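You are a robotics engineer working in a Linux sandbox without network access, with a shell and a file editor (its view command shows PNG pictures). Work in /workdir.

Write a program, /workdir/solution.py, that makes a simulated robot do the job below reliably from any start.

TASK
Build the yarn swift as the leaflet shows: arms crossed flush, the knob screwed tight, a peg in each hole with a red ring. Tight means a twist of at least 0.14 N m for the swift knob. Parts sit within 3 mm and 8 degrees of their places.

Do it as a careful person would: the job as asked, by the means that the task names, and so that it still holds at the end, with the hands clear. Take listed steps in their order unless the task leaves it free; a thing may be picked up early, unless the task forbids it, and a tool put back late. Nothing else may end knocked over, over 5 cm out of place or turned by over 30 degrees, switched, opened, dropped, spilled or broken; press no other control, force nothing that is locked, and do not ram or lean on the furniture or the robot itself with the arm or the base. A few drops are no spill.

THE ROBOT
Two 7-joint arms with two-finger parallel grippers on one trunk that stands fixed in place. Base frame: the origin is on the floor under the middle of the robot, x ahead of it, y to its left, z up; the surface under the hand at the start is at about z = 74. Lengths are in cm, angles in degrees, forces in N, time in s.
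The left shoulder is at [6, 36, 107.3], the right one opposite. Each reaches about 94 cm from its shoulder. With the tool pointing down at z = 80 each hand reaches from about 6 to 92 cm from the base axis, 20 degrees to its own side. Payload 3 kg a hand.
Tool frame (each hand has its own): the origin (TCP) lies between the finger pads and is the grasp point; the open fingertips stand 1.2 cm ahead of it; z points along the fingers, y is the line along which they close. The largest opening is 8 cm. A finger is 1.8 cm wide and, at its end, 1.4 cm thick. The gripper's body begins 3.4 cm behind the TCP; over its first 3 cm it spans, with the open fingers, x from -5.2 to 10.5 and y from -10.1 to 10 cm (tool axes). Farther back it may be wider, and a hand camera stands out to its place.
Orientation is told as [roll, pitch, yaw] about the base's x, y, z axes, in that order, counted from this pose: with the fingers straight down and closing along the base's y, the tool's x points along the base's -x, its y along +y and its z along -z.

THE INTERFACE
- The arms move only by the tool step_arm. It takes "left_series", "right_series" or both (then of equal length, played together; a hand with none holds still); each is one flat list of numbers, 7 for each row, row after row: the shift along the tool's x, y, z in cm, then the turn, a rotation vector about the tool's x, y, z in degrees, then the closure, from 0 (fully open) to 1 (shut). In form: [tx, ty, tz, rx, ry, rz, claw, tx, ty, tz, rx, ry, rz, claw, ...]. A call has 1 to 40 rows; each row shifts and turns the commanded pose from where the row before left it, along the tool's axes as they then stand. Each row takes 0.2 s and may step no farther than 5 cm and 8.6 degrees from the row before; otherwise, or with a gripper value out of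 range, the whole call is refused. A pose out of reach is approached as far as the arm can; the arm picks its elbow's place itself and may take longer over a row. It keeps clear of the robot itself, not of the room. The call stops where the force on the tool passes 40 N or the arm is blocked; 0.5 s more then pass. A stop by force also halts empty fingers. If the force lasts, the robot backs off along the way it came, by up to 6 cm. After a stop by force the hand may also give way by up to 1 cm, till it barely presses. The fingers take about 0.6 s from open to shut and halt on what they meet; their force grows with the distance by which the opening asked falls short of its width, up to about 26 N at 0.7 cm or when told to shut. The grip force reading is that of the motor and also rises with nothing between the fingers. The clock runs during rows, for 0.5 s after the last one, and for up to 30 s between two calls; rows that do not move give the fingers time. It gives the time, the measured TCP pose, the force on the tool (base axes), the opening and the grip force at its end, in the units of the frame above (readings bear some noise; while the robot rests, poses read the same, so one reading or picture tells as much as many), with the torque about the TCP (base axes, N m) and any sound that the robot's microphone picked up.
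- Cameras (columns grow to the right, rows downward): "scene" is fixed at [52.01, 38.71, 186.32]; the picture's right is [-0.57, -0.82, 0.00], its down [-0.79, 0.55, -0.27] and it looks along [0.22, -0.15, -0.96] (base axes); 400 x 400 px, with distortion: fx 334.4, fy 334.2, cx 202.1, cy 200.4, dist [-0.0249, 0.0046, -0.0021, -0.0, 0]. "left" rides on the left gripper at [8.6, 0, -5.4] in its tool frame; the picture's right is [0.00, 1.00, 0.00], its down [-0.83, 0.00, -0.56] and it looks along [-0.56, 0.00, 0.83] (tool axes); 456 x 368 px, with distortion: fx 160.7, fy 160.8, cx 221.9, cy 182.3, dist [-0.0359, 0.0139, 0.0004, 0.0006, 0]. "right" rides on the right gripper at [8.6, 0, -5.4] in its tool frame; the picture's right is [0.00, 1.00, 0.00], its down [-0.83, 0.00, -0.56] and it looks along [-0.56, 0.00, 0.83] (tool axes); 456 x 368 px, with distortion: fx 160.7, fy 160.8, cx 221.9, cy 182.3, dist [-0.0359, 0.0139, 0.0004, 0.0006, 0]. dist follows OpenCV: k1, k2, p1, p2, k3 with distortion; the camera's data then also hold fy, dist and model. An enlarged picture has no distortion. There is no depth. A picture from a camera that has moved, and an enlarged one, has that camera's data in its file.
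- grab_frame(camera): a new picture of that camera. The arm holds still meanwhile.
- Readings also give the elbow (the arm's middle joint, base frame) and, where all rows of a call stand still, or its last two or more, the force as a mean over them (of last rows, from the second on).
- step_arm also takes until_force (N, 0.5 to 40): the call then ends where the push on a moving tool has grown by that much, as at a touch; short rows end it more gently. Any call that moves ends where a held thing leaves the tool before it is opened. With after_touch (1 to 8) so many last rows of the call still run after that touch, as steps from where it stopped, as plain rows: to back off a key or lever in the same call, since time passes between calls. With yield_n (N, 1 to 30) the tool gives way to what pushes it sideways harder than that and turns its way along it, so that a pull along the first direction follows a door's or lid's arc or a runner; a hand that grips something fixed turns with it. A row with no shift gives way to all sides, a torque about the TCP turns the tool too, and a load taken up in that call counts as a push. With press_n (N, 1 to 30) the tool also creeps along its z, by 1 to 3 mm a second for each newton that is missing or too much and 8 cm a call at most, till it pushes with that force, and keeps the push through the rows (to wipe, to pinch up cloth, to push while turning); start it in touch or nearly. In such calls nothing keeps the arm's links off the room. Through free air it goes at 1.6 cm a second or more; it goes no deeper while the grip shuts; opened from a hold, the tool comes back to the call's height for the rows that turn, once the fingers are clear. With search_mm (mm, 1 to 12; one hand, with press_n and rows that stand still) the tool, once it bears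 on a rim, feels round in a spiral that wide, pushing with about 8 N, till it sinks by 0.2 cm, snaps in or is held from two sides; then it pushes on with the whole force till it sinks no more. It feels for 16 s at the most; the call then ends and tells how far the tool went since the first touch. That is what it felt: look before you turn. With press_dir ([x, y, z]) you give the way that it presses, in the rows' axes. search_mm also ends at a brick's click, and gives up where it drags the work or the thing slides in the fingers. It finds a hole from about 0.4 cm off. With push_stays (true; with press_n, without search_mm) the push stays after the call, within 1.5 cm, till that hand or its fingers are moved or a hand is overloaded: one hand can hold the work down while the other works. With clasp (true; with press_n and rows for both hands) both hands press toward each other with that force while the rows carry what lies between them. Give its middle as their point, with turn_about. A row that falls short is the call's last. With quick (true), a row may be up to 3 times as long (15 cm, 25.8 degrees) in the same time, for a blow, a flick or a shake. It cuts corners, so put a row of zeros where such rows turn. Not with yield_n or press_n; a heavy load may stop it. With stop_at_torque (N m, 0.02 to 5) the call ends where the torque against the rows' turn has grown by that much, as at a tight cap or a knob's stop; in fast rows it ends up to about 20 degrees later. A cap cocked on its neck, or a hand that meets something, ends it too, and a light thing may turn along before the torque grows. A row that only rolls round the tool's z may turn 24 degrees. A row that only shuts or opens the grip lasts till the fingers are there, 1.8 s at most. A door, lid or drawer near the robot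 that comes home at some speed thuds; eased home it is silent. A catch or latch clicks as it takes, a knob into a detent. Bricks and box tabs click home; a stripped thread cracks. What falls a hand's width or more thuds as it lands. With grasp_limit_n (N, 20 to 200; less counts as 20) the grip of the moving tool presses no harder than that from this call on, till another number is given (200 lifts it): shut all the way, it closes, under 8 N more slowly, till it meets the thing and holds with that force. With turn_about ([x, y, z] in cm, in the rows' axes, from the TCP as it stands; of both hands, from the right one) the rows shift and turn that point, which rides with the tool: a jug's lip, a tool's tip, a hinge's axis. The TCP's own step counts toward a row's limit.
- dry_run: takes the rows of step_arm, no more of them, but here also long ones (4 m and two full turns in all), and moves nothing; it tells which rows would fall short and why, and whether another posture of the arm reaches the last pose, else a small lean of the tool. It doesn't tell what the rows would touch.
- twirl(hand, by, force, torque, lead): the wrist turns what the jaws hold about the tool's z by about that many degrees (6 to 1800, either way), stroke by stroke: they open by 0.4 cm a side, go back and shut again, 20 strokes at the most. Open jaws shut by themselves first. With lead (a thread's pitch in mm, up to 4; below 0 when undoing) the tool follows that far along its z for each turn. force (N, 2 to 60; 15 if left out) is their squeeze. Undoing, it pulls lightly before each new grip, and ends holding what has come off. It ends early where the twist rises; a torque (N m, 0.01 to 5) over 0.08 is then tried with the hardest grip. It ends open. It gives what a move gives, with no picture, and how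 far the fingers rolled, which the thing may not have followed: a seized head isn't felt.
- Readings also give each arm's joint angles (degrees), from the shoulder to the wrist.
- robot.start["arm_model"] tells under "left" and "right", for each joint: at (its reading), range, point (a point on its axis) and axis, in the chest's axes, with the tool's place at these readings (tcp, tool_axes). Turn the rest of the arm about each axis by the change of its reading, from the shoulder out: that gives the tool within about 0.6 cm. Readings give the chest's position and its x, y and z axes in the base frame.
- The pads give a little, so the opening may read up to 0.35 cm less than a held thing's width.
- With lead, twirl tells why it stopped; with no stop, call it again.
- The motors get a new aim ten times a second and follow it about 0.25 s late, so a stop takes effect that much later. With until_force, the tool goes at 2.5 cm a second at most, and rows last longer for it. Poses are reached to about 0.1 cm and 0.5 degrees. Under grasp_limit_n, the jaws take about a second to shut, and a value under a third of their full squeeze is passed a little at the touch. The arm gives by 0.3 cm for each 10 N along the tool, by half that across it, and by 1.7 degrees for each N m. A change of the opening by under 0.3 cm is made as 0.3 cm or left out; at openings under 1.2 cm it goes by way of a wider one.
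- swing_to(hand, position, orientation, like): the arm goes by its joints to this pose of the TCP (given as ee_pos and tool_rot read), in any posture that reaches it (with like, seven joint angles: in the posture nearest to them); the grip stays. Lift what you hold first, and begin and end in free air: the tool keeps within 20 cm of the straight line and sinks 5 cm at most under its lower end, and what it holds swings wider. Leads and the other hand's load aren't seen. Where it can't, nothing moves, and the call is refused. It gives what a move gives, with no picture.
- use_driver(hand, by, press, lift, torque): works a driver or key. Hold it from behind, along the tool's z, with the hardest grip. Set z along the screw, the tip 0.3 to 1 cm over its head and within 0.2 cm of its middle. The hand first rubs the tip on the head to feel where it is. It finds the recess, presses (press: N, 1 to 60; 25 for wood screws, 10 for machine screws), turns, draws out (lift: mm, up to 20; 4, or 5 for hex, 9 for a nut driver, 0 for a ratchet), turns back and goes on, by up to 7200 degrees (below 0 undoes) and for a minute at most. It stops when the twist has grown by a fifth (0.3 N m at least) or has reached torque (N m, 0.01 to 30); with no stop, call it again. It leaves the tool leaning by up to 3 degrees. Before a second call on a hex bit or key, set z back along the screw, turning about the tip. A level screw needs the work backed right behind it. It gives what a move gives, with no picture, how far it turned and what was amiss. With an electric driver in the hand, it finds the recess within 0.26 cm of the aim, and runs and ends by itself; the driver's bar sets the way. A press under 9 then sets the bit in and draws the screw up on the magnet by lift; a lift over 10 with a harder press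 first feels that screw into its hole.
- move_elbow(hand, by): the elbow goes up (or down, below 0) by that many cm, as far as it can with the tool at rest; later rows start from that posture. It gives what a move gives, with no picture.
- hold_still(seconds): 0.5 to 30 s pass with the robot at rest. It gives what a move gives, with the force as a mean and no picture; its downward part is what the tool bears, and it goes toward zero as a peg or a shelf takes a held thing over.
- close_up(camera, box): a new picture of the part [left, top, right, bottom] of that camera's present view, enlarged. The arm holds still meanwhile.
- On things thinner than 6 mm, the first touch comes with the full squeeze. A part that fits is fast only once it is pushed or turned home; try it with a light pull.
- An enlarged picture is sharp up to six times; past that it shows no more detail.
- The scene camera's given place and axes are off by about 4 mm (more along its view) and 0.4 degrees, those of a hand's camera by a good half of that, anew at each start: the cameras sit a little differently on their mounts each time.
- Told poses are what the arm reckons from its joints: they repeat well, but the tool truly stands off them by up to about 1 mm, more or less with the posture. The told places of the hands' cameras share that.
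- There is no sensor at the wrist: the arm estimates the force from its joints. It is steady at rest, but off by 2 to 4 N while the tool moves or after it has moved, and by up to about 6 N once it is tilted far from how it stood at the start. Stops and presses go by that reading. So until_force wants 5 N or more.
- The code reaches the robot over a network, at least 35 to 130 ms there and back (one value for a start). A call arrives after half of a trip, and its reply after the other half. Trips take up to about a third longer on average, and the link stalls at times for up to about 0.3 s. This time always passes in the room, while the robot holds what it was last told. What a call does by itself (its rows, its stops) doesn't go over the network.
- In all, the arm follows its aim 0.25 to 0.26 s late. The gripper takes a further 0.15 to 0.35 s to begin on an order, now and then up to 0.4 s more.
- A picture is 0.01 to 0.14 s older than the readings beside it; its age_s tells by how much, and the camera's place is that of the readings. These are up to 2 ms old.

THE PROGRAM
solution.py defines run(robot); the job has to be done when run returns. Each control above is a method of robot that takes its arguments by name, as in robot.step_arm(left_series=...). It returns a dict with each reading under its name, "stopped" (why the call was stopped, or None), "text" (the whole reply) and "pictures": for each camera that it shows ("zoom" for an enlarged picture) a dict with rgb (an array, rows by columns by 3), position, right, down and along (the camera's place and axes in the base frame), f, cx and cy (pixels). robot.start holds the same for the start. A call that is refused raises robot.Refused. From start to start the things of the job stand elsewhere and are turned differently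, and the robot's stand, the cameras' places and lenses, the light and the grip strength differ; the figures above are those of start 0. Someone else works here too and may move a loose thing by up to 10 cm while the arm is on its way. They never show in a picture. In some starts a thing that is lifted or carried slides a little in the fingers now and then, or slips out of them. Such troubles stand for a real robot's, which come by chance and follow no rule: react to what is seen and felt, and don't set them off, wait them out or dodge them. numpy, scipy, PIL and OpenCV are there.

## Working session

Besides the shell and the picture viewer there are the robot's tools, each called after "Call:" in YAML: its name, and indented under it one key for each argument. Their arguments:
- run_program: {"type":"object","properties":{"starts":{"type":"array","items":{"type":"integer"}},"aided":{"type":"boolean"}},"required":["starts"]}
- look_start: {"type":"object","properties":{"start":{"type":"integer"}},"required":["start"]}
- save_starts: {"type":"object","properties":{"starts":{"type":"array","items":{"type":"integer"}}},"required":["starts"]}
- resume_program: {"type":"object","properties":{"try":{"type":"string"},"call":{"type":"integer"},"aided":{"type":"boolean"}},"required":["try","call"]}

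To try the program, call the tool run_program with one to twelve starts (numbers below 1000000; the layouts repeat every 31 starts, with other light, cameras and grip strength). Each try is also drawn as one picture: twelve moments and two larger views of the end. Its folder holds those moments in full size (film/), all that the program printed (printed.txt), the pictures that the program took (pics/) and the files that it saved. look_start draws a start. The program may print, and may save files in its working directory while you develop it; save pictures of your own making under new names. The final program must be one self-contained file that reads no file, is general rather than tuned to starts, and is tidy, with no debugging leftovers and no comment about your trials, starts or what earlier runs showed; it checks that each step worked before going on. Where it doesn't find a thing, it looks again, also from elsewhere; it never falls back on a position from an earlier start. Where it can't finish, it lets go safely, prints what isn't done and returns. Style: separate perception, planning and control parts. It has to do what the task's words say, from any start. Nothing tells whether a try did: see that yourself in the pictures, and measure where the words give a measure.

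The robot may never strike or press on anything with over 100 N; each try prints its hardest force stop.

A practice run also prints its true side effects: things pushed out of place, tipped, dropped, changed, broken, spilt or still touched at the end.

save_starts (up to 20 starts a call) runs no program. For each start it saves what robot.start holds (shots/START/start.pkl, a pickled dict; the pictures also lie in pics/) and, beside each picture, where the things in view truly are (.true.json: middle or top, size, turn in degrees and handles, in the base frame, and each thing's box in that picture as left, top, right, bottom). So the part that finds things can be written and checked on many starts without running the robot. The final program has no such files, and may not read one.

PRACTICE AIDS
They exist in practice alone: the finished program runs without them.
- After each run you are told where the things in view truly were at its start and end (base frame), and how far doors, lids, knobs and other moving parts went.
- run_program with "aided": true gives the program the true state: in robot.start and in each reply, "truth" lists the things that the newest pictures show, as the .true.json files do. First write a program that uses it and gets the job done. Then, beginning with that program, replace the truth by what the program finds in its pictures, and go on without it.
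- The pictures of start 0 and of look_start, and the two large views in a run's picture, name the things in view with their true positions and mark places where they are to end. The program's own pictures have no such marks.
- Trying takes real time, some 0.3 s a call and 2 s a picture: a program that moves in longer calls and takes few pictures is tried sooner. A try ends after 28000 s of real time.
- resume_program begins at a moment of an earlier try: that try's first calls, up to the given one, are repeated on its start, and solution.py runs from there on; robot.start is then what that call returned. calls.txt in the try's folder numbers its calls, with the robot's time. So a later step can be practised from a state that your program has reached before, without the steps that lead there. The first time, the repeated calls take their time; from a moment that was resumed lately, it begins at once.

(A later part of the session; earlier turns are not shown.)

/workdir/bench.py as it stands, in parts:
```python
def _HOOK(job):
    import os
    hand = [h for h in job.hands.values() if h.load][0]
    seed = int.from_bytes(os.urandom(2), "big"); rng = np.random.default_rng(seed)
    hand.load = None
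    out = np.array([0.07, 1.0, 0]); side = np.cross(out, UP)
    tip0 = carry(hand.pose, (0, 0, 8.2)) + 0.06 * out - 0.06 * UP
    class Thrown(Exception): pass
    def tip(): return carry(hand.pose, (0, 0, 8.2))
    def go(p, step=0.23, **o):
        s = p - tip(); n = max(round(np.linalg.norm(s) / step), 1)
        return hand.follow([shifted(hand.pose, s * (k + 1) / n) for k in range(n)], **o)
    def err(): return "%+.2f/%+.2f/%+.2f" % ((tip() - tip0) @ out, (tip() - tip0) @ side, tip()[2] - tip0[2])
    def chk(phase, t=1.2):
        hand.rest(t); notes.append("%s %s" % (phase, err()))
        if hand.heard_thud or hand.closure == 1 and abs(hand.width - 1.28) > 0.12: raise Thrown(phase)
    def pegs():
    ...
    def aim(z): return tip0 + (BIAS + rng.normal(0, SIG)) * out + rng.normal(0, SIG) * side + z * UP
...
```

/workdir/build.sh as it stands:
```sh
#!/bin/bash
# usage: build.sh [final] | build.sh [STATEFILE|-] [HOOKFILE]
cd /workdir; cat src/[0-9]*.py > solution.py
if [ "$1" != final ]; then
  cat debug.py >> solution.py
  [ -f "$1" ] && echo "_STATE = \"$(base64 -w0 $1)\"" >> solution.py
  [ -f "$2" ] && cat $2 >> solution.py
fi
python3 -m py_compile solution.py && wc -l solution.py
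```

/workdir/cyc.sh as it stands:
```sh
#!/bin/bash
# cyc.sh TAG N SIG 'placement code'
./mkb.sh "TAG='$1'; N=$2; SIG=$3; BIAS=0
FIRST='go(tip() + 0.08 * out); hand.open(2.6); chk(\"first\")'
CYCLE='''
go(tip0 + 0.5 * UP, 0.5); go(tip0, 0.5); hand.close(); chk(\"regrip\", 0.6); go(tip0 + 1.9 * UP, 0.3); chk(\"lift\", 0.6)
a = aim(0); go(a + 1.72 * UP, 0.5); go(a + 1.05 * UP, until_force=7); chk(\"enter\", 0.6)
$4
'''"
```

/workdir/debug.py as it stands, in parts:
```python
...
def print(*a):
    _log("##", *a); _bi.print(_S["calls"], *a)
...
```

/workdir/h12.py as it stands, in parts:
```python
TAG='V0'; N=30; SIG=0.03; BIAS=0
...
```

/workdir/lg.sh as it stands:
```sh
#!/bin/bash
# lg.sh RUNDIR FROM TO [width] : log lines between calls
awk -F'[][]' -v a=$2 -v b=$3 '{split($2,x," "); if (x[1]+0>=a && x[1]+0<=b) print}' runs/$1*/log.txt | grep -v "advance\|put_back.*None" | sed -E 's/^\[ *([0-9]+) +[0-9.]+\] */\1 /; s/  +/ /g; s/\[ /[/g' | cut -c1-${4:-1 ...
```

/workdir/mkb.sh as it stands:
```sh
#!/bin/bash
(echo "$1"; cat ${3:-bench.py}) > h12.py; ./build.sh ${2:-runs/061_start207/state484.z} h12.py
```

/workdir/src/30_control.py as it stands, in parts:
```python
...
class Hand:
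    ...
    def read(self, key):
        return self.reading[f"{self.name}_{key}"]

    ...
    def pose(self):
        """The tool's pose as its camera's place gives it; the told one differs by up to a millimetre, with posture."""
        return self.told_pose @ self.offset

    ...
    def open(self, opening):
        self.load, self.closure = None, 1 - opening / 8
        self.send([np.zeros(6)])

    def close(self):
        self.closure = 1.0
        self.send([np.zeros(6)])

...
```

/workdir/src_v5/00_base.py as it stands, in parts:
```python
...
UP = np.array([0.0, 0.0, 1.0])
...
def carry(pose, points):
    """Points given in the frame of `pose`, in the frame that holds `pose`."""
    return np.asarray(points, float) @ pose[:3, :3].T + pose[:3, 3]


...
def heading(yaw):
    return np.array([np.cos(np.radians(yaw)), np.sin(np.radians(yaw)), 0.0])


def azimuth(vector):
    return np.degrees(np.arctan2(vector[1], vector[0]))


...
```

Call:
resume_program:
  try: "runs/061_start207"
  call: 506
  aided: true

```text
start 207: the program ran to its end; ended at 601 s after 6 calls; force stops 0; side effects: swift peg0 on the floor; swift peg2 is still touched; picture: runs/077_start207/film.png
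truly, at the start (base frame, cm): swift foot middle [73.6, 18.6, 78.2], turned 38.0 degrees; bearing ring middle [82.7, -3.5, 74.5], turned 115.0 degrees; lower swift arm middle [78.9, 37.1, 75.0], turned 1.0 degrees; upper swift arm middle [83.4, 50.2, 75.0], turned 12.0 degrees; skein peg middle [76.0, -11.0, 79.9], turned -90.0 degrees; skein peg middle [76.0, -16.0, 79.9], turned -90.0 degrees; skein peg middle [76.0, -21.0, 79.9], turned -90.0 degrees; skein peg middle [76.0, -26.0, 79.9], turned -90.0 degrees; swift knob middle [69.1, -32.8, 75.3], turned 125.0 degrees
truly, at the end (base frame, cm): swift foot middle [61.4, 4.0, 78.2], turned -63.0 degrees; lower swift arm middle [61.4, 3.9, 80.0], turned 176.0 degrees; upper swift arm middle [61.4, 4.0, 80.0], turned -94.0 degrees; skein peg middle [34.0, -7.8, 0.8], turned -85.0 degrees; skein peg middle [76.0, -16.0, 79.9], turned -90.0 degrees; skein peg middle [63.2, 15.4, 85.5], turned -139.0 degrees; skein peg middle [76.0, -26.0, 79.9], turned -90.0 degrees; swift knob middle [61.4, 4.0, 82.5], turned -122.0 degrees
V0 THROW at 0 first 2.55 ['first -0.06/+0.03/-0.03']
```

Call:
resume_program:
  try: "runs/061_start207"
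  call: 506
  aided: true

```text
start 207: the program ran to its end; ended at 601 s after 6 calls; force stops 0; side effects: swift peg0 on the floor; swift peg2 is still touched; picture: runs/078_start207/film.png
truly, at the start (base frame, cm): swift foot middle [73.6, 18.6, 78.2], turned 38.0 degrees; bearing ring middle [82.7, -3.5, 74.5], turned 115.0 degrees; lower swift arm middle [78.9, 37.1, 75.0], turned 1.0 degrees; upper swift arm middle [83.4, 50.2, 75.0], turned 12.0 degrees; skein peg middle [76.0, -11.0, 79.9], turned -90.0 degrees; skein peg middle [76.0, -16.0, 79.9], turned -90.0 degrees; skein peg middle [76.0, -21.0, 79.9], turned -90.0 degrees; skein peg middle [76.0, -26.0, 79.9], turned -90.0 degrees; swift knob middle [69.1, -32.8, 75.3], turned 125.0 degrees
truly, at the end (base frame, cm): swift foot middle [61.4, 4.0, 78.2], turned -63.0 degrees; lower swift arm middle [61.4, 3.9, 80.0], turned 176.0 degrees; upper swift arm middle [61.4, 4.0, 80.0], turned -94.0 degrees; skein peg middle [34.0, -7.8, 0.8], turned -85.0 degrees; skein peg middle [76.0, -16.0, 79.9], turned -90.0 degrees; skein peg middle [63.2, 15.4, 85.5], turned -139.0 degrees; skein peg middle [76.0, -26.0, 79.9], turned -90.0 degrees; swift knob middle [61.4, 4.0, 82.5], turned -122.0 degrees
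V0 THROW at 0 first 2.55 ['first -0.06/+0.03/-0.03']
```

```bash
cd /workdir; ./mkb.sh "TAG='film'; N=0; SIG=0; BIAS=0; CYCLE=''
FIRST='''
ims = []
def shot():
    r = job.robot.close_up(camera='right', box=[150., 110., 300., 250.]); im = r['pictures']['zoom']['rgb'][:, :, ::-1].astype(np.uint8).copy()
    cv2.putText(im, '%.2f' % r['time_s'], (5, 20), 0, .7, (0, 255, 255), 2); ims.append(cv2.resize(im, (300, 260)))
    _bi.print(r['time_s'], [(t['name'][:5], t['centre'], t['tilt']) for t in r['truth'] if 'peg' in t['name'] and t['centre'][0] < 70], 'thud' in r['text'])
shot(); hand.open(2.6)
for i in range(11): shot()
cv2.imwrite('seq.png', np.vstack([np.hstack(ims[i:i + 4]) for i in (0, 4, 8)]))
'''"
```

```text
2690 solution.py
```

Call:
resume_program:
  try: "runs/061_start207"
  call: 506
  aided: true

```text
start 207: the program ran to its end; ended at 597 s after 4 calls; force stops 0; side effects: swift peg2 is still touched; picture: runs/079_start207/film.png
truly, at the start (base frame, cm): swift foot middle [73.6, 18.6, 78.2], turned 38.0 degrees; bearing ring middle [82.7, -3.5, 74.5], turned 115.0 degrees; lower swift arm middle [78.9, 37.1, 75.0], turned 1.0 degrees; upper swift arm middle [83.4, 50.2, 75.0], turned 12.0 degrees; skein peg middle [76.0, -11.0, 79.9], turned -90.0 degrees; skein peg middle [76.0, -16.0, 79.9], turned -90.0 degrees; skein peg middle [76.0, -21.0, 79.9], turned -90.0 degrees; skein peg middle [76.0, -26.0, 79.9], turned -90.0 degrees; swift knob middle [69.1, -32.8, 75.3], turned 125.0 degrees
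truly, at the end (base frame, cm): swift foot middle [61.4, 4.0, 78.2], turned -63.0 degrees; lower swift arm middle [61.4, 4.0, 80.0], turned 176.0 degrees; upper swift arm middle [61.4, 4.0, 80.0], turned -94.0 degrees; skein peg middle [60.6, -7.9, 84.9], turned -139.0 degrees; skein peg middle [76.0, -16.0, 79.9], turned -90.0 degrees; skein peg middle [62.3, 15.9, 84.8], turned -139.0 degrees; skein peg middle [76.0, -26.0, 79.9], turned -90.0 degrees; swift knob middle [61.4, 4.0, 82.5], turned -122.0 degrees
Traceback (most recent call last):
  File "solution.py", line 2644, in run
    if not (_HOOK and _HOOK(job)): job.run()
                      ~~~~~^^^^^
  File "solution.py", line 2683, in _HOOK
    exec(FIRST, g)
    ~~~~^^^^^^^^^^
  File "<string>", line 7, in <module>
  File "<string>", line 5, in shot
KeyError: 'time_s'
```

View /workdir/runs/079_start207/seq.png

```text
The path /workdir/runs/079_start207/seq.png does not exist. Please provide a valid path.
```

```bash
cd /workdir; ./mkb.sh "TAG='film'; N=0; SIG=0; BIAS=0; CYCLE=''
FIRST='''
ims = []
def shot():
    r = job.robot.close_up(camera='right', box=[150., 110., 300., 250.]); im = r['pictures']['zoom']['rgb'][:, :, ::-1].astype(np.uint8).copy()
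    ims.append(cv2.resize(im, (300, 260)))
    _bi.print([(t['centre'], t['tilt']) for t in r.get('truth', []) if 'peg' in t['name'] and t['centre'][0] < 70], 'thud' in r['text'])
shot(); hand.open(2.6)
for i in range(11): shot()
cv2.imwrite('seq.png', np.vstack([np.hstack(ims[i:i + 4]) for i in (0, 4, 8)]))
'''"
```

```text
2690 solution.py
```

Call:
resume_program:
  try: "runs/061_start207"
  call: 506
  aided: true

```text
start 207: the program ran to its end; ended at 600 s after 16 calls; force stops 0; side effects: swift peg0 on the floor; picture: runs/080_start207/film.png
truly, at the start (base frame, cm): swift foot middle [73.6, 18.6, 78.2], turned 38.0 degrees; bearing ring middle [82.7, -3.5, 74.5], turned 115.0 degrees; lower swift arm middle [78.9, 37.1, 75.0], turned 1.0 degrees; upper swift arm middle [83.4, 50.2, 75.0], turned 12.0 degrees; skein peg middle [76.0, -11.0, 79.9], turned -90.0 degrees; skein peg middle [76.0, -16.0, 79.9], turned -90.0 degrees; skein peg middle [76.0, -21.0, 79.9], turned -90.0 degrees; skein peg middle [76.0, -26.0, 79.9], turned -90.0 degrees; swift knob middle [69.1, -32.8, 75.3], turned 125.0 degrees
truly, at the end (base frame, cm): swift foot middle [61.4, 4.0, 78.2], turned -62.0 degrees; lower swift arm middle [61.4, 4.1, 80.0], turned 174.0 degrees; upper swift arm middle [61.4, 4.1, 80.1], turned -96.0 degrees; skein peg middle [60.0, -8.0, 84.5], turned 151.0 degrees; skein peg middle [76.0, -16.0, 79.9], turned -90.0 degrees; skein peg middle [62.6, 15.7, 85.4], turned -169.0 degrees; skein peg middle [76.0, -26.0, 79.9], turned -90.0 degrees; swift knob middle [61.4, 4.0, 82.5], turned -122.0 degrees
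[([60.6, -7.9, 84.9], 0), ([62.3, 15.9, 84.8], 0)] False
[([60.1, -6.9, 86.2], 12), ([61.3, 16.1, 84.9], 12)] False
[([60.1, -7.5, 85.1], 7), ([61.5, 15.8, 85.5], 10)] False
[([60.5, -7.9, 85.4], 1), ([61.9, 15.6, 85.2], 7)] False
[([60.6, -8.4, 85.2], 7), ([62.7, 16.2, 85.0], 5)] False
[([60.6, -8.0, 84.9], 2), ([62.3, 16.1, 84.9], 1)] False
[([60.6, -8.0, 84.9], 2), ([62.1, 15.9, 84.9], 5)] False
[([60.0, -7.7, 85.2], 2), ([63.2, 15.7, 84.9], 4)] False
[([59.4, -7.7, 85.4], 2), ([62.9, 16.1, 84.6], 5)] False
[([60.1, -7.6, 84.9], 6), ([63.3, 15.8, 85.0], 3)] False
[([60.0, -8.2, 85.0], 4), ([62.9, 16.2, 85.0], 3)] False
[([60.0, -7.8, 84.6], 3), ([62.6, 15.9, 85.4], 2)] False
film no throw in 0
```

View /workdir/runs/080_start207/seq.png

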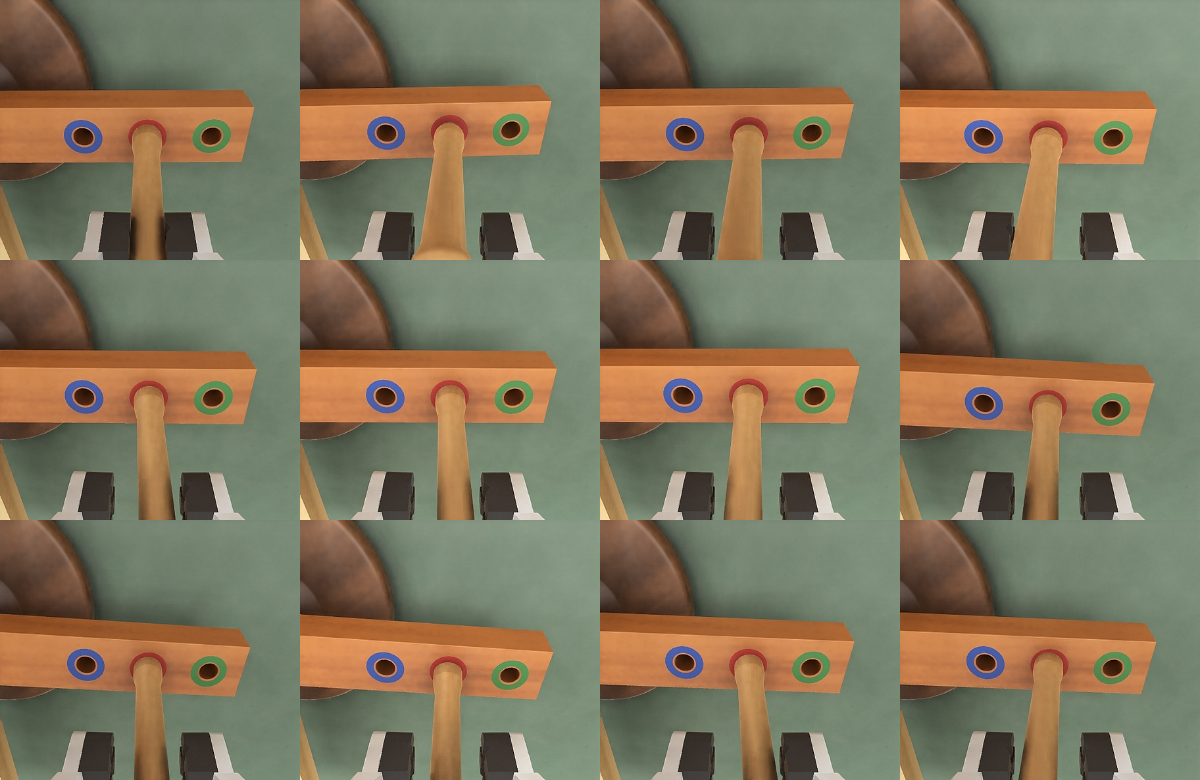

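```bash
cd /workdir; sed -i 's/tip() + 0.08 \* out/tip() + 0.12 * out/' cyc.sh; ./cyc.sh V0 25 0.03 'go(np.r_[tip()[:2], tip0[2]], until_force=7); chk("seat", 0.6); hand.open(2.6); chk("release", 2.0)'
```

```text
2686 solution.py
```

Call:
resume_program:
  try: "runs/061_start207"
  call: 506
  aided: true

```text
start 207: the program ran to its end; ended at 652 s after 45 calls; force stops 0; side effects: swift peg0 on the floor; picture: runs/081_start207/film.png
truly, at the start (base frame, cm): swift foot middle [73.6, 18.6, 78.2], turned 38.0 degrees; bearing ring middle [82.7, -3.5, 74.5], turned 115.0 degrees; lower swift arm middle [78.9, 37.1, 75.0], turned 1.0 degrees; upper swift arm middle [83.4, 50.2, 75.0], turned 12.0 degrees; skein peg middle [76.0, -11.0, 79.9], turned -90.0 degrees; skein peg middle [76.0, -16.0, 79.9], turned -90.0 degrees; skein peg middle [76.0, -21.0, 79.9], turned -90.0 degrees; skein peg middle [76.0, -26.0, 79.9], turned -90.0 degrees; swift knob middle [69.1, -32.8, 75.3], turned 125.0 degrees
truly, at the end (base frame, cm): swift foot middle [61.4, 4.1, 78.2], turned -63.0 degrees; lower swift arm middle [61.5, 4.0, 80.0], turned -169.0 degrees; upper swift arm middle [61.5, 4.1, 80.0], turned -78.0 degrees; skein peg middle [76.0, -16.0, 79.9], turned -90.0 degrees; skein peg middle [61.0, 15.7, 85.5], turned -150.0 degrees; skein peg middle [76.0, -26.0, 79.9], turned -90.0 degrees; swift knob middle [61.4, 4.1, 82.5], turned -122.0 degrees
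V0 THROW at 2 release 2.55 ['enter +0.06/-0.03/+1.02', 'seat +0.02/-0.06/+0.04', 'release +0.03/-0.07/+0.00']
```

Call:
resume_program:
  try: "runs/061_start207"
  call: 506
  aided: true

```text
start 207: the program ran to its end; ended at 618 s after 19 calls; force stops 0; side effects: swift peg0 on the floor; picture: runs/082_start207/film.png
truly, at the start (base frame, cm): swift foot middle [73.6, 18.6, 78.2], turned 38.0 degrees; bearing ring middle [82.7, -3.5, 74.5], turned 115.0 degrees; lower swift arm middle [78.9, 37.1, 75.0], turned 1.0 degrees; upper swift arm middle [83.4, 50.2, 75.0], turned 12.0 degrees; skein peg middle [76.0, -11.0, 79.9], turned -90.0 degrees; skein peg middle [76.0, -16.0, 79.9], turned -90.0 degrees; skein peg middle [76.0, -21.0, 79.9], turned -90.0 degrees; skein peg middle [76.0, -26.0, 79.9], turned -90.0 degrees; swift knob middle [69.1, -32.8, 75.3], turned 125.0 degrees
truly, at the end (base frame, cm): swift foot middle [61.5, 3.8, 78.2], turned -63.0 degrees; lower swift arm middle [61.5, 3.8, 80.0], turned 135.0 degrees; upper swift arm middle [61.5, 3.8, 80.0], turned -135.0 degrees; skein peg middle [39.7, -5.4, 0.8], turned -47.0 degrees; skein peg middle [76.0, -16.0, 79.9], turned -90.0 degrees; skein peg middle [74.7, 7.4, 74.8], turned 27.0 degrees; skein peg middle [76.0, -26.0, 79.9], turned -90.0 degrees; swift knob middle [61.5, 3.8, 82.5], turned -123.0 degrees
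V0 THROW at 0 release 2.55 ['enter -0.00/+0.03/+1.03', 'seat -0.01/+0.01/+0.08', 'release -0.00/+0.01/+0.00']
```

```bash
cd /workdir; for d in runs/08[12]_start207; do grep release $d/notes.txt | cut -c9-13 | tr '\n' ' '; echo; done
```

```text
-0.02 +0.04 +0.03 
-0.00 
```

```bash
cd /workdir; ./cyc.sh V1 15 0.03 'hand.open(2.6); chk("release", 2.0)'
```

```text
2686 solution.py
```

Call:
resume_program:
  try: "runs/061_start207"
  call: 506
  aided: true

```text
start 207: the program ran to its end; ended at 615 s after 17 calls; force stops 0; side effects: swift peg2 on the floor; picture: runs/083_start207/film.png
truly, at the start (base frame, cm): swift foot middle [73.6, 18.6, 78.2], turned 38.0 degrees; bearing ring middle [82.7, -3.5, 74.5], turned 115.0 degrees; lower swift arm middle [78.9, 37.1, 75.0], turned 1.0 degrees; upper swift arm middle [83.4, 50.2, 75.0], turned 12.0 degrees; skein peg middle [76.0, -11.0, 79.9], turned -90.0 degrees; skein peg middle [76.0, -16.0, 79.9], turned -90.0 degrees; skein peg middle [76.0, -21.0, 79.9], turned -90.0 degrees; skein peg middle [76.0, -26.0, 79.9], turned -90.0 degrees; swift knob middle [69.1, -32.8, 75.3], turned 125.0 degrees
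truly, at the end (base frame, cm): swift foot middle [61.4, 3.9, 78.2], turned -62.0 degrees; lower swift arm middle [61.4, 3.9, 80.0], turned -177.0 degrees; upper swift arm middle [61.4, 3.9, 80.0], turned -87.0 degrees; skein peg middle [68.5, -15.5, 74.8], turned 23.0 degrees; skein peg middle [76.0, -16.0, 79.9], turned -90.0 degrees; skein peg middle [38.1, 8.1, 0.8], turned -51.0 degrees; skein peg middle [76.0, -26.0, 79.9], turned -90.0 degrees; swift knob middle [61.4, 3.9, 82.5], turned -122.0 degrees
V1 THROW at 0 release 2.55 ['lift -0.05/-0.01/+1.86', 'enter +0.04/-0.01/+1.05', 'release +0.06/+0.04/+1.06']
```

```bash
cd /workdir; ./cyc.sh V2 15 0.03 'go(np.r_[tip()[:2], tip0[2] - 0.45], until_force=7); chk("seat", 0.6); hand.open(2.6); chk("release", 2.0)'
```

```text
2686 solution.py
```

Call:
resume_program:
  try: "runs/061_start207"
  call: 506
  aided: true

```text
start 207: the program ran to its end; ended at 619 s after 19 calls; force stops 0; side effects: none; picture: runs/084_start207/film.png
truly, at the start (base frame, cm): swift foot middle [73.6, 18.6, 78.2], turned 38.0 degrees; bearing ring middle [82.7, -3.5, 74.5], turned 115.0 degrees; lower swift arm middle [78.9, 37.1, 75.0], turned 1.0 degrees; upper swift arm middle [83.4, 50.2, 75.0], turned 12.0 degrees; skein peg middle [76.0, -11.0, 79.9], turned -90.0 degrees; skein peg middle [76.0, -16.0, 79.9], turned -90.0 degrees; skein peg middle [76.0, -21.0, 79.9], turned -90.0 degrees; skein peg middle [76.0, -26.0, 79.9], turned -90.0 degrees; swift knob middle [69.1, -32.8, 75.3], turned 125.0 degrees
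truly, at the end (base frame, cm): swift foot middle [61.5, 4.0, 78.2], turned -63.0 degrees; lower swift arm middle [61.5, 4.0, 80.0], turned -179.0 degrees; upper swift arm middle [61.5, 4.0, 80.0], turned -89.0 degrees; skein peg middle [62.5, -16.5, 74.8], turned 2.0 degrees; skein peg middle [76.0, -16.0, 79.9], turned -90.0 degrees; skein peg middle [60.1, 16.6, 85.4], turned -133.0 degrees; skein peg middle [76.0, -26.0, 79.9], turned -90.0 degrees; swift knob middle [61.5, 4.0, 82.5], turned -122.0 degrees
V2 THROW at 0 release 2.55 ['enter +0.00/+0.08/+1.07', 'seat +0.01/+0.05/-0.20', 'release +0.02/+0.03/-0.13']
```

```bash
cd /workdir; ./cyc.sh V3 15 0.03 'go(np.r_[tip()[:2], tip0[2]], until_force=7); chk("seat", 0.6); hand.open(1.3); chk("ease", 1.0); hand.open(1.6); chk("ease2", 1.0); hand.open(2.6); chk("release", 2.0)'
```

```text
2686 solution.py
```

Call:
resume_program:
  try: "runs/061_start207"
  call: 506
  aided: true

```text
start 207: the program ran to its end; ended at 949 s after 261 calls; force stops 0; side effects: none; picture: runs/085_start207/film.png
truly, at the start (base frame, cm): swift foot middle [73.6, 18.6, 78.2], turned 38.0 degrees; bearing ring middle [82.7, -3.5, 74.5], turned 115.0 degrees; lower swift arm middle [78.9, 37.1, 75.0], turned 1.0 degrees; upper swift arm middle [83.4, 50.2, 75.0], turned 12.0 degrees; skein peg middle [76.0, -11.0, 79.9], turned -90.0 degrees; skein peg middle [76.0, -16.0, 79.9], turned -90.0 degrees; skein peg middle [76.0, -21.0, 79.9], turned -90.0 degrees; skein peg middle [76.0, -26.0, 79.9], turned -90.0 degrees; swift knob middle [69.1, -32.8, 75.3], turned 125.0 degrees
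truly, at the end (base frame, cm): swift foot middle [61.4, 4.1, 78.2], turned -62.0 degrees; lower swift arm middle [61.4, 4.0, 80.0], turned 177.0 degrees; upper swift arm middle [61.4, 4.0, 80.0], turned -92.0 degrees; skein peg middle [70.6, -14.0, 74.8], turned 30.0 degrees; skein peg middle [76.0, -16.0, 79.9], turned -90.0 degrees; skein peg middle [61.9, 16.0, 84.9], turned -139.0 degrees; skein peg middle [76.0, -26.0, 79.9], turned -90.0 degrees; swift knob middle [61.4, 4.1, 82.5], turned -122.0 degrees
V3 no throw in 15
```

```bash
cd /workdir; grep SOUND runs/085_start207/log.txt | head; head -24 runs/085_start207/notes.txt | tr '\n' '|'; ls runs/085_start207/film | tr '\n' ' '
```

```text
first +0.00/-0.01/+0.03|regrip +0.03/-0.02/-0.01|lift -0.05/-0.01/+1.86|enter +0.06/+0.09/+1.06|seat +0.05/+0.05/+0.00|ease +0.05/+0.04/-0.01|ease2 +0.05/+0.04/-0.01|release +0.05/+0.04/-0.01|regrip -0.06/-0.02/+0.00|lift -0.00/+0.01/+1.92|enter +0.02/+0.01/+1.07|seat +0.03/-0.01/+0.01|ease +0.03/-0.01/+0.01|ease2 +0.03/-0.01/+0.01|release +0.03/-0.01/+0.01|regrip -0.01/-0.04/+0.00|lift -0.00/-0.02/+1.94|enter -0.05/+0.01/+1.05|seat -0.05/-0.02/+0.01|ease -0.06/-0.03/+0.01|ease2 -0.06/-0.03/+0.01|release -0.06/-0.03/+0.01|regrip -0.00/+0.00/-0.05|lift +0.02/-0.00/+1.86|00_594s.png 01_626s.png 02_659s.png 03_659s.png 04_695s.png 05_732s.png 06_771s.png 07_813s.png 08_856s.png 09_856s.png 10_903s.png 11_949s.png 
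```

View /workdir/runs/085_start207/film.png

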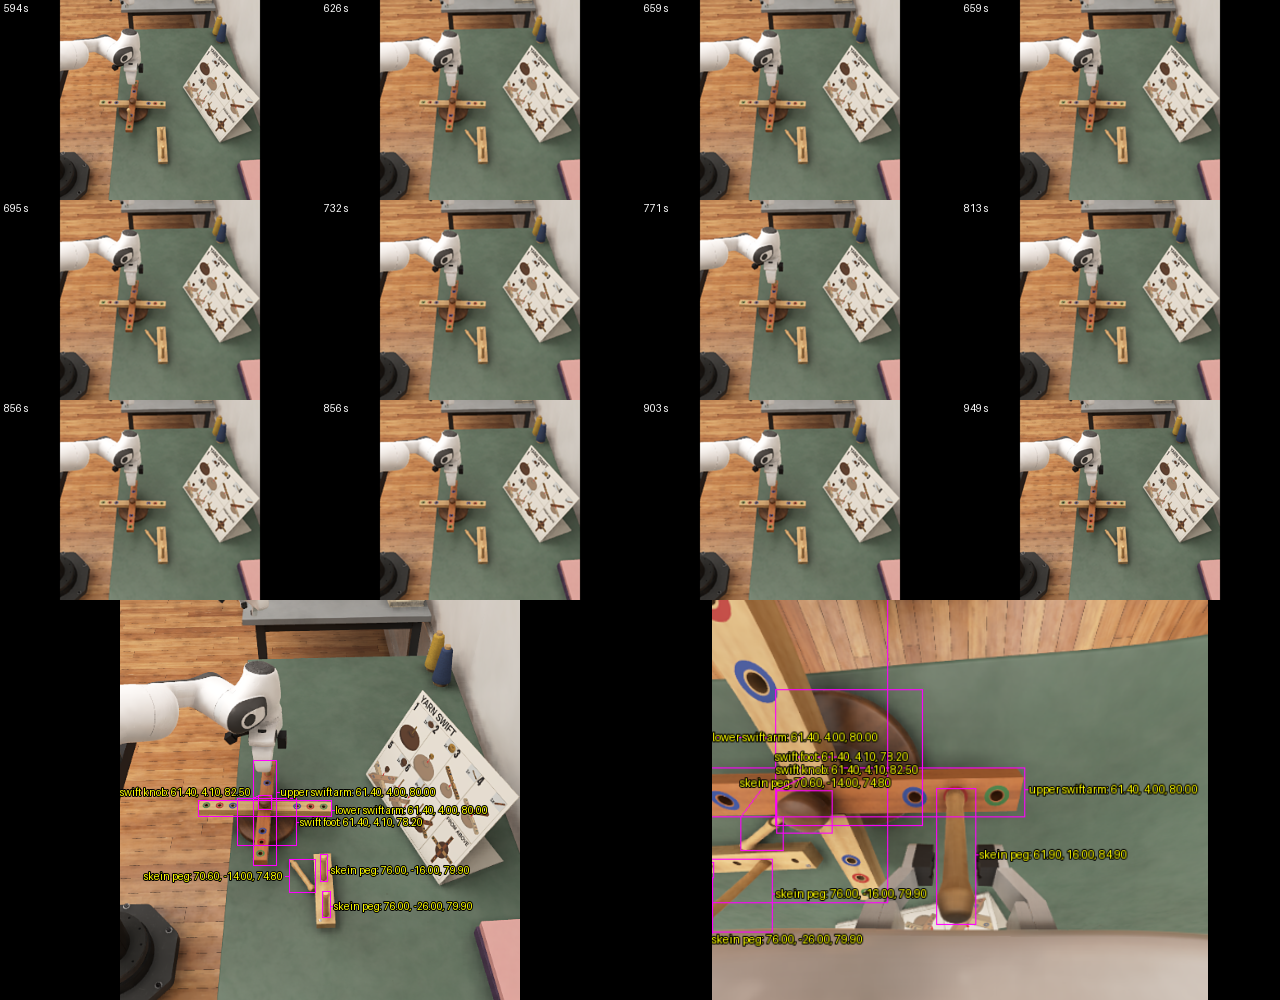

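```bash
cd /workdir; python3 - <<'E'
s=open('bench.py').read()
s=s.replace('''    out = np.array([0.07, 1.0, 0]); side = np.cross(out, UP)
    tip0 = carry(hand.pose, (0, 0, 8.2)) + 0.06 * out - 0.06 * UP
''','''    out = heading(azimuth(hand.pose[:3, 3] - job.world.axis)); side = np.cross(out, UP)
    tip0 = carry(hand.pose, (0, 0, 8.2)) + OFF[0] * out + OFF[1] * UP
    def on_cross():
        r = job.robot.grab_frame(camera=hand.name)
        return [t for t in r["truth"] if "peg" in t["name"] and 84 < t["centre"][2] < 88]
    count = len(on_cross())
''')
s=s.replace('''        if hand.heard_thud or hand.closure == 1''','''        if phase in ("release", "first", "lift"):
            ts = on_cross(); notes[-1] += " t%s" % [int(t["tilt"]) for t in ts]
            if len(ts) < count: raise Thrown(phase)
        if hand.heard_thud or hand.closure == 1''')
open('bench.py','w').write(s)
E
cat > cyc.sh <<'E'
#!/bin/bash
# cyc.sh TAG N SIG 'placement code' [state] [off]
./mkb.sh "TAG='$1'; N=$2; SIG=$3; BIAS=0; OFF=${6:-(0.06, -0.06)}
FIRST='go(tip() + 2 * OFF[0] * out); hand.open(2.6); chk(\"first\")'
CYCLE='''
go(tip0 + 0.5 * UP, 0.5); go(tip0, 0.5); hand.close(); go(tip0 + 1.9 * UP, 0.3); chk(\"lift\", 0.6)
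a = aim(0); go(a + 1.72 * UP, 0.5); go(a + 1.05 * UP, until_force=7); chk(\"enter\", 0.6)
$4
'''" $5
E
for r in 203 206 211 213 214; do echo $r; ./lg.sh 061_start$r 400 800 120 | grep -E "plant |depth_in_hole|leave_peg" | cut -c1-100 | sed -n '4,6p'; grep -o "swift foot middle [^;]*" runs/061_start$r/printed.txt | tail -1; done; sed -n '500,508p' runs/061_start207/calls.txt | tr '\n' '|'; ./lg.sh 061_start207 484 512 100 | grep -E "depth_in"
```

```text
203
516 plant right:peg 2
536 -> depth_in_hole right r12.0 out.y +1.0 | aimed x -0.02 y -0.05 z -0.39 | seen x -0.00 y -0.07 |
553 -> depth_in_hole right r12.0 out.y +1.0 | aimed x -0.02 y -0.03 z -0.47 | seen x 0.01 y -0.02 | 
206
541 plant right:peg 3
560 -> depth_in_hole right r12.0 out.y -1.0 | aimed x 0.08 y -0.03 z -0.50 | seen x 0.07 y -0.02 | d
567 -> leave_peg gap -0.02 seen -0.05 tilt 4
211
505 plant right:peg 1
525 -> depth_in_hole right r12.0 out.y -1.0 | aimed x 0.06 y -0.02 z -0.44 | seen x 0.04 y -0.02 | d
532 -> leave_peg gap 0.01 seen -0.02 tilt 4
213
536 plant right:peg 4
555 -> depth_in_hole right r12.0 out.y -1.0 | aimed x 0.03 y -0.07 z -0.47 | seen x -0.44 y 0.04 | d
214
459 plant right:peg 4
479 -> depth_in_hole right r12.0 out.y -1.0 | aimed x -0.00 y -0.02 z -0.40 | seen x 0.02 y -0.04 | 
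486 -> leave_peg gap -0.05 seen -0.11 tilt 0
500 590.7 s step_arm|501 591.5 s step_arm|502 592.7 s step_arm|503 593.8 s hold_still|504 593.9 s grab_frame|505 594.1 s close_up|506 595.6 s step_arm|507 596.8 s step_arm|508 598.5 s hold_still|505 -> depth_in_hole right r12.0 out.y +1.0 | aimed x -0.03 y -0.07 z -0.47 | seen x -0.00 y -0.04 |
```

```bash
cd /workdir; sed -n '479,482p' runs/061_start214/calls.txt | tr '\n' '|'; ./cyc.sh V0-214 12 0.03 'go(np.r_[tip()[:2], tip0[2]], until_force=7); hand.open(2.6); chk("release", 1.0)' runs/061_start214/state459.z '(0.0, 0.03)'
```

```text
479 554.0 s close_up|480 555.8 s step_arm|481 556.8 s step_arm|482 558.4 s hold_still|2693 solution.py
```

Call:
resume_program:
  try: "runs/061_start214"
  call: 480
  aided: true

```text
start 214: the program ran to its end; ended at 582 s after 27 calls; force stops 0; side effects: swift peg1 on the floor; swift peg0 is still touched; picture: runs/086_start214/film.png
truly, at the start (base frame, cm): swift foot middle [71.4, 21.0, 78.2], turned -89.0 degrees; bearing ring middle [86.0, 20.3, 74.5], turned -23.0 degrees; lower swift arm middle [78.3, 41.6, 75.0], turned 14.0 degrees; upper swift arm middle [78.4, 57.7, 75.0], turned 5.0 degrees; skein peg middle [76.0, -6.0, 79.9], turned -90.0 degrees; skein peg middle [76.0, -11.0, 79.9], turned -90.0 degrees; skein peg middle [76.0, -16.0, 79.9], turned -90.0 degrees; skein peg middle [76.0, -21.0, 79.9], turned -90.0 degrees; swift knob middle [75.1, -31.4, 75.3], turned 37.0 degrees
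truly, at the end (base frame, cm): swift foot middle [59.0, 6.8, 78.2], turned -166.0 degrees; lower swift arm middle [59.0, 6.8, 80.0], turned -113.0 degrees; upper swift arm middle [59.0, 6.8, 80.0], turned -22.0 degrees; skein peg middle [70.3, 3.3, 86.8], turned -34.0 degrees; skein peg middle [31.7, 22.9, 2.0], turned -141.0 degrees; skein peg middle [76.0, -16.0, 79.9], turned -90.0 degrees; skein peg middle [76.0, -21.0, 79.9], turned -90.0 degrees; swift knob middle [59.0, 6.8, 82.5], turned 150.0 degrees
V0-214 THROW at 1 lift 1.24 ['enter -0.02/-0.02/+1.03', 'release +0.00/+0.00/+0.02 t[0, 0]', 'lift -0.05/-0.05/+1.93 t[1]']
```

```bash
cd /workdir; grep -E "release|first" runs/086_start214/notes.txt | cut -c8- | tr '\n' '|'
```

```text
0.00/+0.00/-0.03 t[0, 0]| +0.00/+0.00/+0.02 t[0, 0]|
```

```bash
cd /workdir; ./mkb.sh "TAG='load'; N=16; SIG=0; BIAS=0; OFF=(0.06, -0.06)
FIRST='go(tip() + 0.12 * out); hand.open(2.6); chk(\"first\")'
CYCLE='''
hand.close(); go(tip0 + (0.09 + 0.03 * (k // 4)) * (-1) ** k * out + 0.15 * (-1) ** (k // 2) * side); chk(\"shift\", 0.5)
hand.open(2.6); chk(\"release\", 1.0)
'''"
```

```text
2692 solution.py
```

Call:
resume_program:
  try: "runs/061_start207"
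  call: 506
  aided: true

```text
start 207: the program ran to its end; ended at 654 s after 59 calls; force stops 0; side effects: swift peg0 on the floor; swift peg2 is still touched; picture: runs/087_start207/film.png
truly, at the start (base frame, cm): swift foot middle [73.6, 18.6, 78.2], turned 38.0 degrees; bearing ring middle [82.7, -3.5, 74.5], turned 115.0 degrees; lower swift arm middle [78.9, 37.1, 75.0], turned 1.0 degrees; upper swift arm middle [83.4, 50.2, 75.0], turned 12.0 degrees; skein peg middle [76.0, -11.0, 79.9], turned -90.0 degrees; skein peg middle [76.0, -16.0, 79.9], turned -90.0 degrees; skein peg middle [76.0, -21.0, 79.9], turned -90.0 degrees; skein peg middle [76.0, -26.0, 79.9], turned -90.0 degrees; swift knob middle [69.1, -32.8, 75.3], turned 125.0 degrees
truly, at the end (base frame, cm): swift foot middle [61.4, 4.1, 78.2], turned -63.0 degrees; lower swift arm middle [61.4, 4.1, 80.0], turned 174.0 degrees; upper swift arm middle [61.4, 4.1, 80.0], turned -96.0 degrees; skein peg middle [29.0, -19.5, 0.8], turned -129.0 degrees; skein peg middle [76.0, -16.0, 79.9], turned -90.0 degrees; skein peg middle [62.7, 16.1, 84.9], turned -139.0 degrees; skein peg middle [76.0, -26.0, 79.9], turned -90.0 degrees; swift knob middle [61.4, 4.1, 82.5], turned -122.0 degrees; leaflet middle [106.5, 4.7, 87.3], turned -70.0 degrees
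load THROW at 8 shift 1.25 ['shift -0.02/-0.17/+0.01', 'release -0.19/-0.13/+0.03 t[12, 0]', 'shift +0.13/+0.16/+0.00']
```

```bash
cd /workdir; grep -E "release|first" runs/087_start207/notes.txt | cut -c8- | tr '\n' '|'; echo; for d in runs/06[01]_*; do grep -h "depth_in_hole" $d/log.txt | awk '{o=$9; for(i=1;i<=NF;i++) if($i=="out.y") o=$(i+1); for(i=1;i<=NF;i++) if($i=="aimed") a=$(i+4); printf "%+.2f%s ", a*o, ($NF>0.33?"":"m")}'; echo -n "| "; done
```

```text
0.00/-0.01/+0.03 t[0, 0]| +0.10/+0.12/-0.03 t[0, 0]| -0.08/+0.23/+0.07 t[0, 0]| +0.07/-0.20/-0.07 t[0, 0]| -0.06/-0.10/+0.00 t[0, 0]| +0.06/+0.08/-0.01 t[0, 0]| -0.12/+0.16/+0.02 t[0, 0]| +0.16/-0.15/+0.00 t[13, 0]| -0.19/-0.13/+0.03 t[12, 0]|
+0.03 -0.02 -0.02 -0.01 | +0.04 -0.05m -0.03 +0.04 +0.06 | -0.05 +0.04 +0.01 +0.05 | +0.02 | +0.02 +0.03 +0.04 +0.03 | -0.07m -0.03 -0.07 | +0.04m +0.06 -0.05 +0.06 -0.05 | -0.02 -0.02 -0.04 -0.06m +0.01 | +0.02 +0.02 -0.05 +0.03 | -0.01 +0.02 +0.00 +0.04 | +0.02 +0.03 +0.03 -0.02 | -0.01 +0.07 +0.06 -0.01 +0.04 | +0.06 +0.02 +0.04 -0.03 | 
```

```bash
cd /workdir; ./cyc.sh V6 14 0.025 'go(np.r_[tip()[:2], tip0[2]], until_force=7); chk("seat", 0.6); go(a + 0.25 * side, 0.5); go(a, 0.5); chk("dither", 0.6); hand.open(2.6); chk("release", 1.0)'
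```

```text
2693 solution.py
```

Call:
resume_program:
  try: "runs/061_start207"
  call: 506
  aided: true

```text
start 207: the program ran to its end; ended at 726 s after 127 calls; force stops 0; side effects: none; picture: runs/088_start207/film.png
truly, at the start (base frame, cm): swift foot middle [73.6, 18.6, 78.2], turned 38.0 degrees; bearing ring middle [82.7, -3.5, 74.5], turned 115.0 degrees; lower swift arm middle [78.9, 37.1, 75.0], turned 1.0 degrees; upper swift arm middle [83.4, 50.2, 75.0], turned 12.0 degrees; skein peg middle [76.0, -11.0, 79.9], turned -90.0 degrees; skein peg middle [76.0, -16.0, 79.9], turned -90.0 degrees; skein peg middle [76.0, -21.0, 79.9], turned -90.0 degrees; skein peg middle [76.0, -26.0, 79.9], turned -90.0 degrees; swift knob middle [69.1, -32.8, 75.3], turned 125.0 degrees
truly, at the end (base frame, cm): swift foot middle [61.5, 4.1, 78.2], turned -62.0 degrees; lower swift arm middle [61.5, 4.0, 80.0], turned 177.0 degrees; upper swift arm middle [61.5, 4.1, 80.0], turned -93.0 degrees; skein peg middle [66.0, -8.1, 74.8], turned 155.0 degrees; skein peg middle [76.0, -16.0, 79.9], turned -90.0 degrees; skein peg middle [62.2, 16.0, 84.9], turned -138.0 degrees; skein peg middle [76.0, -26.0, 79.9], turned -90.0 degrees; swift knob middle [61.5, 4.1, 82.5], turned -122.0 degrees
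V6 THROW at 6 release 2.55 ['seat -0.00/-0.03/+0.03', 'dither -0.04/-0.02/-0.03', 'release -0.04/-0.02/-0.03 t[0]']
```

Call:
resume_program:
  try: "runs/061_start207"
  call: 506
  aided: true

```text
start 207: the program ran to its end; ended at 661 s after 65 calls; force stops 0; side effects: swift peg0 on the floor; swift peg2 is still touched; picture: runs/089_start207/film.png
truly, at the start (base frame, cm): swift foot middle [73.6, 18.6, 78.2], turned 38.0 degrees; bearing ring middle [82.7, -3.5, 74.5], turned 115.0 degrees; lower swift arm middle [78.9, 37.1, 75.0], turned 1.0 degrees; upper swift arm middle [83.4, 50.2, 75.0], turned 12.0 degrees; skein peg middle [76.0, -11.0, 79.9], turned -90.0 degrees; skein peg middle [76.0, -16.0, 79.9], turned -90.0 degrees; skein peg middle [76.0, -21.0, 79.9], turned -90.0 degrees; skein peg middle [76.0, -26.0, 79.9], turned -90.0 degrees; swift knob middle [69.1, -32.8, 75.3], turned 125.0 degrees
truly, at the end (base frame, cm): swift foot middle [61.4, 4.1, 78.2], turned -62.0 degrees; lower swift arm middle [61.4, 4.1, 80.0], turned 176.0 degrees; upper swift arm middle [61.4, 4.1, 80.0], turned -93.0 degrees; skein peg middle [76.0, -16.0, 79.9], turned -90.0 degrees; skein peg middle [62.2, 16.0, 86.8], turned -139.0 degrees; skein peg middle [76.0, -26.0, 79.9], turned -90.0 degrees; swift knob middle [61.4, 4.1, 82.5], turned -122.0 degrees
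V6 THROW at 3 lift 1.25 ['dither +0.03/+0.06/+0.00', 'release +0.03/+0.06/+0.00 t[0, 0]', 'lift +0.01/-0.06/+1.96 t[1]']
```

```bash
cd /workdir; for d in runs/08[89]_start207; do grep -E "release|lift" $d/notes.txt | sed -E 's/(release|lift) ([^/]*)[^ ]* /\1\2/' | cut -c1,5- | tr '\n' '|'; echo; done
```

```text
l-0.02t[0, 0]|rase-0.01t[0, 0]|l-0.01t[0, 0]|rase-0.00t[0, 0]|l-0.01t[0, 0]|rase+0.01t[0, 0]|l+0.02t[0, 0]|rase-0.06t[0, 0]|l-0.02t[0, 0]|rase+0.03t[0, 0]|l+0.01t[0, 0]|rase-0.04t[0, 0]|l+0.05t[0, 0]|rase-0.04t[0]|
l-0.02t[0, 0]|rase+0.06t[0, 0]|l-0.05t[0, 0]|rase-0.03t[0, 0]|l-0.03t[0, 0]|rase+0.03t[0, 0]|l+0.01t[1]|
```

```bash
cd /workdir; cat > t19.py <<'E'
import re,glob,sys
for d in sorted(glob.glob('runs/0[4-6]*_start*')):
    try: L=open(d+'/log.txt').read().split('\n'); Jn={int(l.split()[0]):l for l in open(d+'/joints.txt')}
    except Exception: continue
    out=[]; pick=None; arm=None; bad=False
    for i,l in enumerate(L):
        m=re.search(r'reach_for \w+ open.*\] \[(.*)\]',l)
        if m: pick=float(m.group(1).split(',')[2])
        m=re.search(r'f\d+ \w (lower|upper) arm sup.* y(-?[\d.]+) l',l)
        if m: arm=float(m.group(2)); an=m.group(1)[0]
        if 'depth_in_hole' in l and float(l.split()[-1])>0.33 and pick is not None:
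            c=int(l[1:5]); j=Jn[max(k for k in Jn if k<=c)]; y=float(re.findall(r'\[(.*?)\]',j)[1].split(',')[2])
            out.append('%s%.0f'%(an,(-90+y-pick-arm)%90))
            nxt=[x for x in L[i+1:i+8] if 'SOUND' in x or '##' in x and 'built' not in x]
            if nxt: out[-1]+='!'
    if out and int(d[5:8])<=61: print(d[5:].replace('_start',':'),' '.join(out),end=' | ')
E
python3 t19.py
```

```text
042:167 u37 l64 | 042:168 l48 u39 l67 | 042:170 u40 l67 u46 l63 | 042:171 u40 l67 u43 l86 | 042:172 l51 u49 u52 l86 | 042:173 l40 u65 l37 u27 | 042:174 u48 l40 u68 l82! | 042:175 u30 l71 u54 | 042:177 u47 l67 l49! l44 u62 l44 u77 | 042:178 u36 l37! | 056:179 u30 u71 l37 l79 | 056:180 u40 u66 l44 l20 | 056:181 u49 u41 l66 l82 | 056:182 l40 l31 u44 u78 | 056:183 u34 u66 l53 l78 | 056:184 u49 u66 l29 l20 | 056:185 l40 l44 u44 u86 | 056:186 l45 l79 u50 u30! l16 l78! | 056:187 u48 u44 l49 l0 | 056:188 u41 u37 l40 l0 | 056:189 l37 l45 u62 u72 | 056:190 u41 u66 l41 l74 | 060:217 l38 l79 u43 u68 | 061:203 u44 u37 l71 l85 | 061:204 u39 u67 l37 l28 | 061:205 u49 | 061:206 u49 u44 l52 l86 | 061:207 u40 u40! | 061:208 u48 u67 l47 l75 | 061:209 l37 l45 u83! u71 | 061:210 u45 u38 l71 l72 | 061:211 u41 u74 l43 l28 | 061:212 u37 u71 l36 l78 | 061:213 u41 u62! l40 l44 u70! | 061:214 u41 u67 l43 l77 | 
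```

```bash
cd /workdir; for r in 042_start174 042_start177 042_start178 056_start186 061_start209 061_start213; do echo "== $r"; grep -A7 "depth_in_hole" runs/$r/log.txt | grep -B7 -m2 -E "SOUND|## set" | grep -E "depth_in|SOUND|##|peg . sup" | tail -5 | sed -E 's/^\[ *([0-9]+) +[0-9.]+\] */\1 /; s/  +/ /g' | cut -c1-150; done
```

```text
== 042_start174
583 -> depth_in_hole right r12.0 out.y -1.0 | aimed x 0.04 y 0.01 z -0.42 | seen x -0.04 y 0.01 | dlean 0.0 dyaw -0.5 0.43
585 SOUND heard: thud
586 SOUND heard: thud
== 042_start177
621 f076 r peg 4 sup 0.90 n499 [ 76.03 -11.02 74.48] y0.0 l0.0 d [ 0.09 0.22 -0.02] [0. 0. 0.]
630 f077 r peg 4 sup 0.91 n388 [ 76.05 -11.03 74.46] y0.0 l0.0 d [ 0.02 -0.01 -0.02] [0. 0. 0.]
655 -> depth_in_hole right r12.0 out.y +1.0 | aimed x -0.02 y 0.06 z -0.51 | seen x -0.04 y 0.05 | dlean 0.0 dyaw -0.0 0.51
661 f083 r peg 4 sup 0.23 n362 [63.83 15.78 79.16] y-10.4 l0.6 d [ 0.25 0.15 -0.38] [ 0.15 -0.63 -0. ]
661 ## setback: the peg 4 isn't where it was last seen
== 042_start178
577 -> depth_in_hole right r12.0 out.y -1.0 | aimed x -0.04 y -0.04 z -0.42 | seen x -0.01 y -0.02 | dlean 0.3 dyaw -0.2 0.36
580 SOUND heard: thud
583 f067 r peg 1 sup 0.24 n374 [70.63 -0.88 79.4 ] y23.0 l1.7 d [ 0.27 0.14 -0.11] [-1.53 -0.79 -0.01]
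583 ## setback: the peg 1 isn't where it was last seen
== 056_start186
619 f077 l held peg 4 sup 0.90 n330 [76.81 10.12 81.87] y-93.5 l0.6 d [-0.09 0.09 -0.01] [-0.04 0.2 0. ]
626 f079 l held peg 4 sup 0.92 n328 [76.75 10.35 81.52] y-93.5 l0.4 d [-0.06 0.09 -0.05] [ 0.09 -0.03 0. ]
630 SOUND heard: thud, thud, thud
632 -> depth_in_hole left r12.0 out.y +1.0 | aimed x 0.19 y -0.08 z -0.48 | seen x 0.34 y -0.03 | dlean 1.3 dyaw -0.5 0.75
633 SOUND heard: thud
== 061_start209
616 f064 r peg 2 sup 0.84 n485 [ 80.93 -21.07 74.38] y0.0 l0.0 d [ 0.04 0.26 -0.12] [0. 0. 0.]
624 f065 r peg 2 sup 0.94 n372 [ 81.01 -21.03 74.36] y0.0 l0.0 d [ 0.08 0.04 -0.02] [0. 0. 0.]
727 -> depth_in_hole right r12.0 out.y +1.0 | aimed x -0.02 y -0.04 z -0.45 | seen x 0.00 y -0.05 | dlean 0.1 dyaw -0.3 0.42
734 f088 r peg 2 sup 0.65 n412 [52.65 5.46 79.42] y79.5 l0.7 d [ 0.09 -0.04 0.06] [-0.04 -0.74 -0. ]
734 ## setback: the peg 2 isn't where it was last seen
== 061_start213
523 f050 r peg 4 sup 0.92 n456 [75.98 -5.93 74.41] y0.0 l0.0 d [-0.31 0.1 -0.09] [0. 0. 0.]
555 -> depth_in_hole right r12.0 out.y -1.0 | aimed x 0.03 y -0.07 z -0.47 | seen x -0.44 y 0.04 | dlean 0.2 dyaw -3.1 0.44
558 SOUND heard: thud, thud
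562 f057 r peg 4 sup 0.16 n376 [73.35 9.81 79.29] y79.9 l2.7 d [-0.13 -0.15 -0.1 ] [ 2.64 -0.53 -0.01]
562 ## setback: the peg 4 isn't where it was last seen
```

```bash
cd /workdir; ./mkb.sh "TAG='hang'; N=16; SIG=0.035; BIAS=0; OFF=(0.06, -0.06)
FIRST='''
go(tip() + 0.12 * out); hand.open(2.6); chk(\"first\"); hand.open(1.45); _bi.print(pegs())
go(tip0 + 1.0 * UP); _bi.print(pegs()); go(tip0 + 1.8 * UP); _bi.print(pegs())
'''
CYCLE='''
go(aim(0.3)); chk(\"release\", 0.6); go(aim(1.8)); chk(\"lift\", 0.6)
if k % 5 == 0: _bi.print(pegs())
'''"
```

```text
2695 solution.py
```

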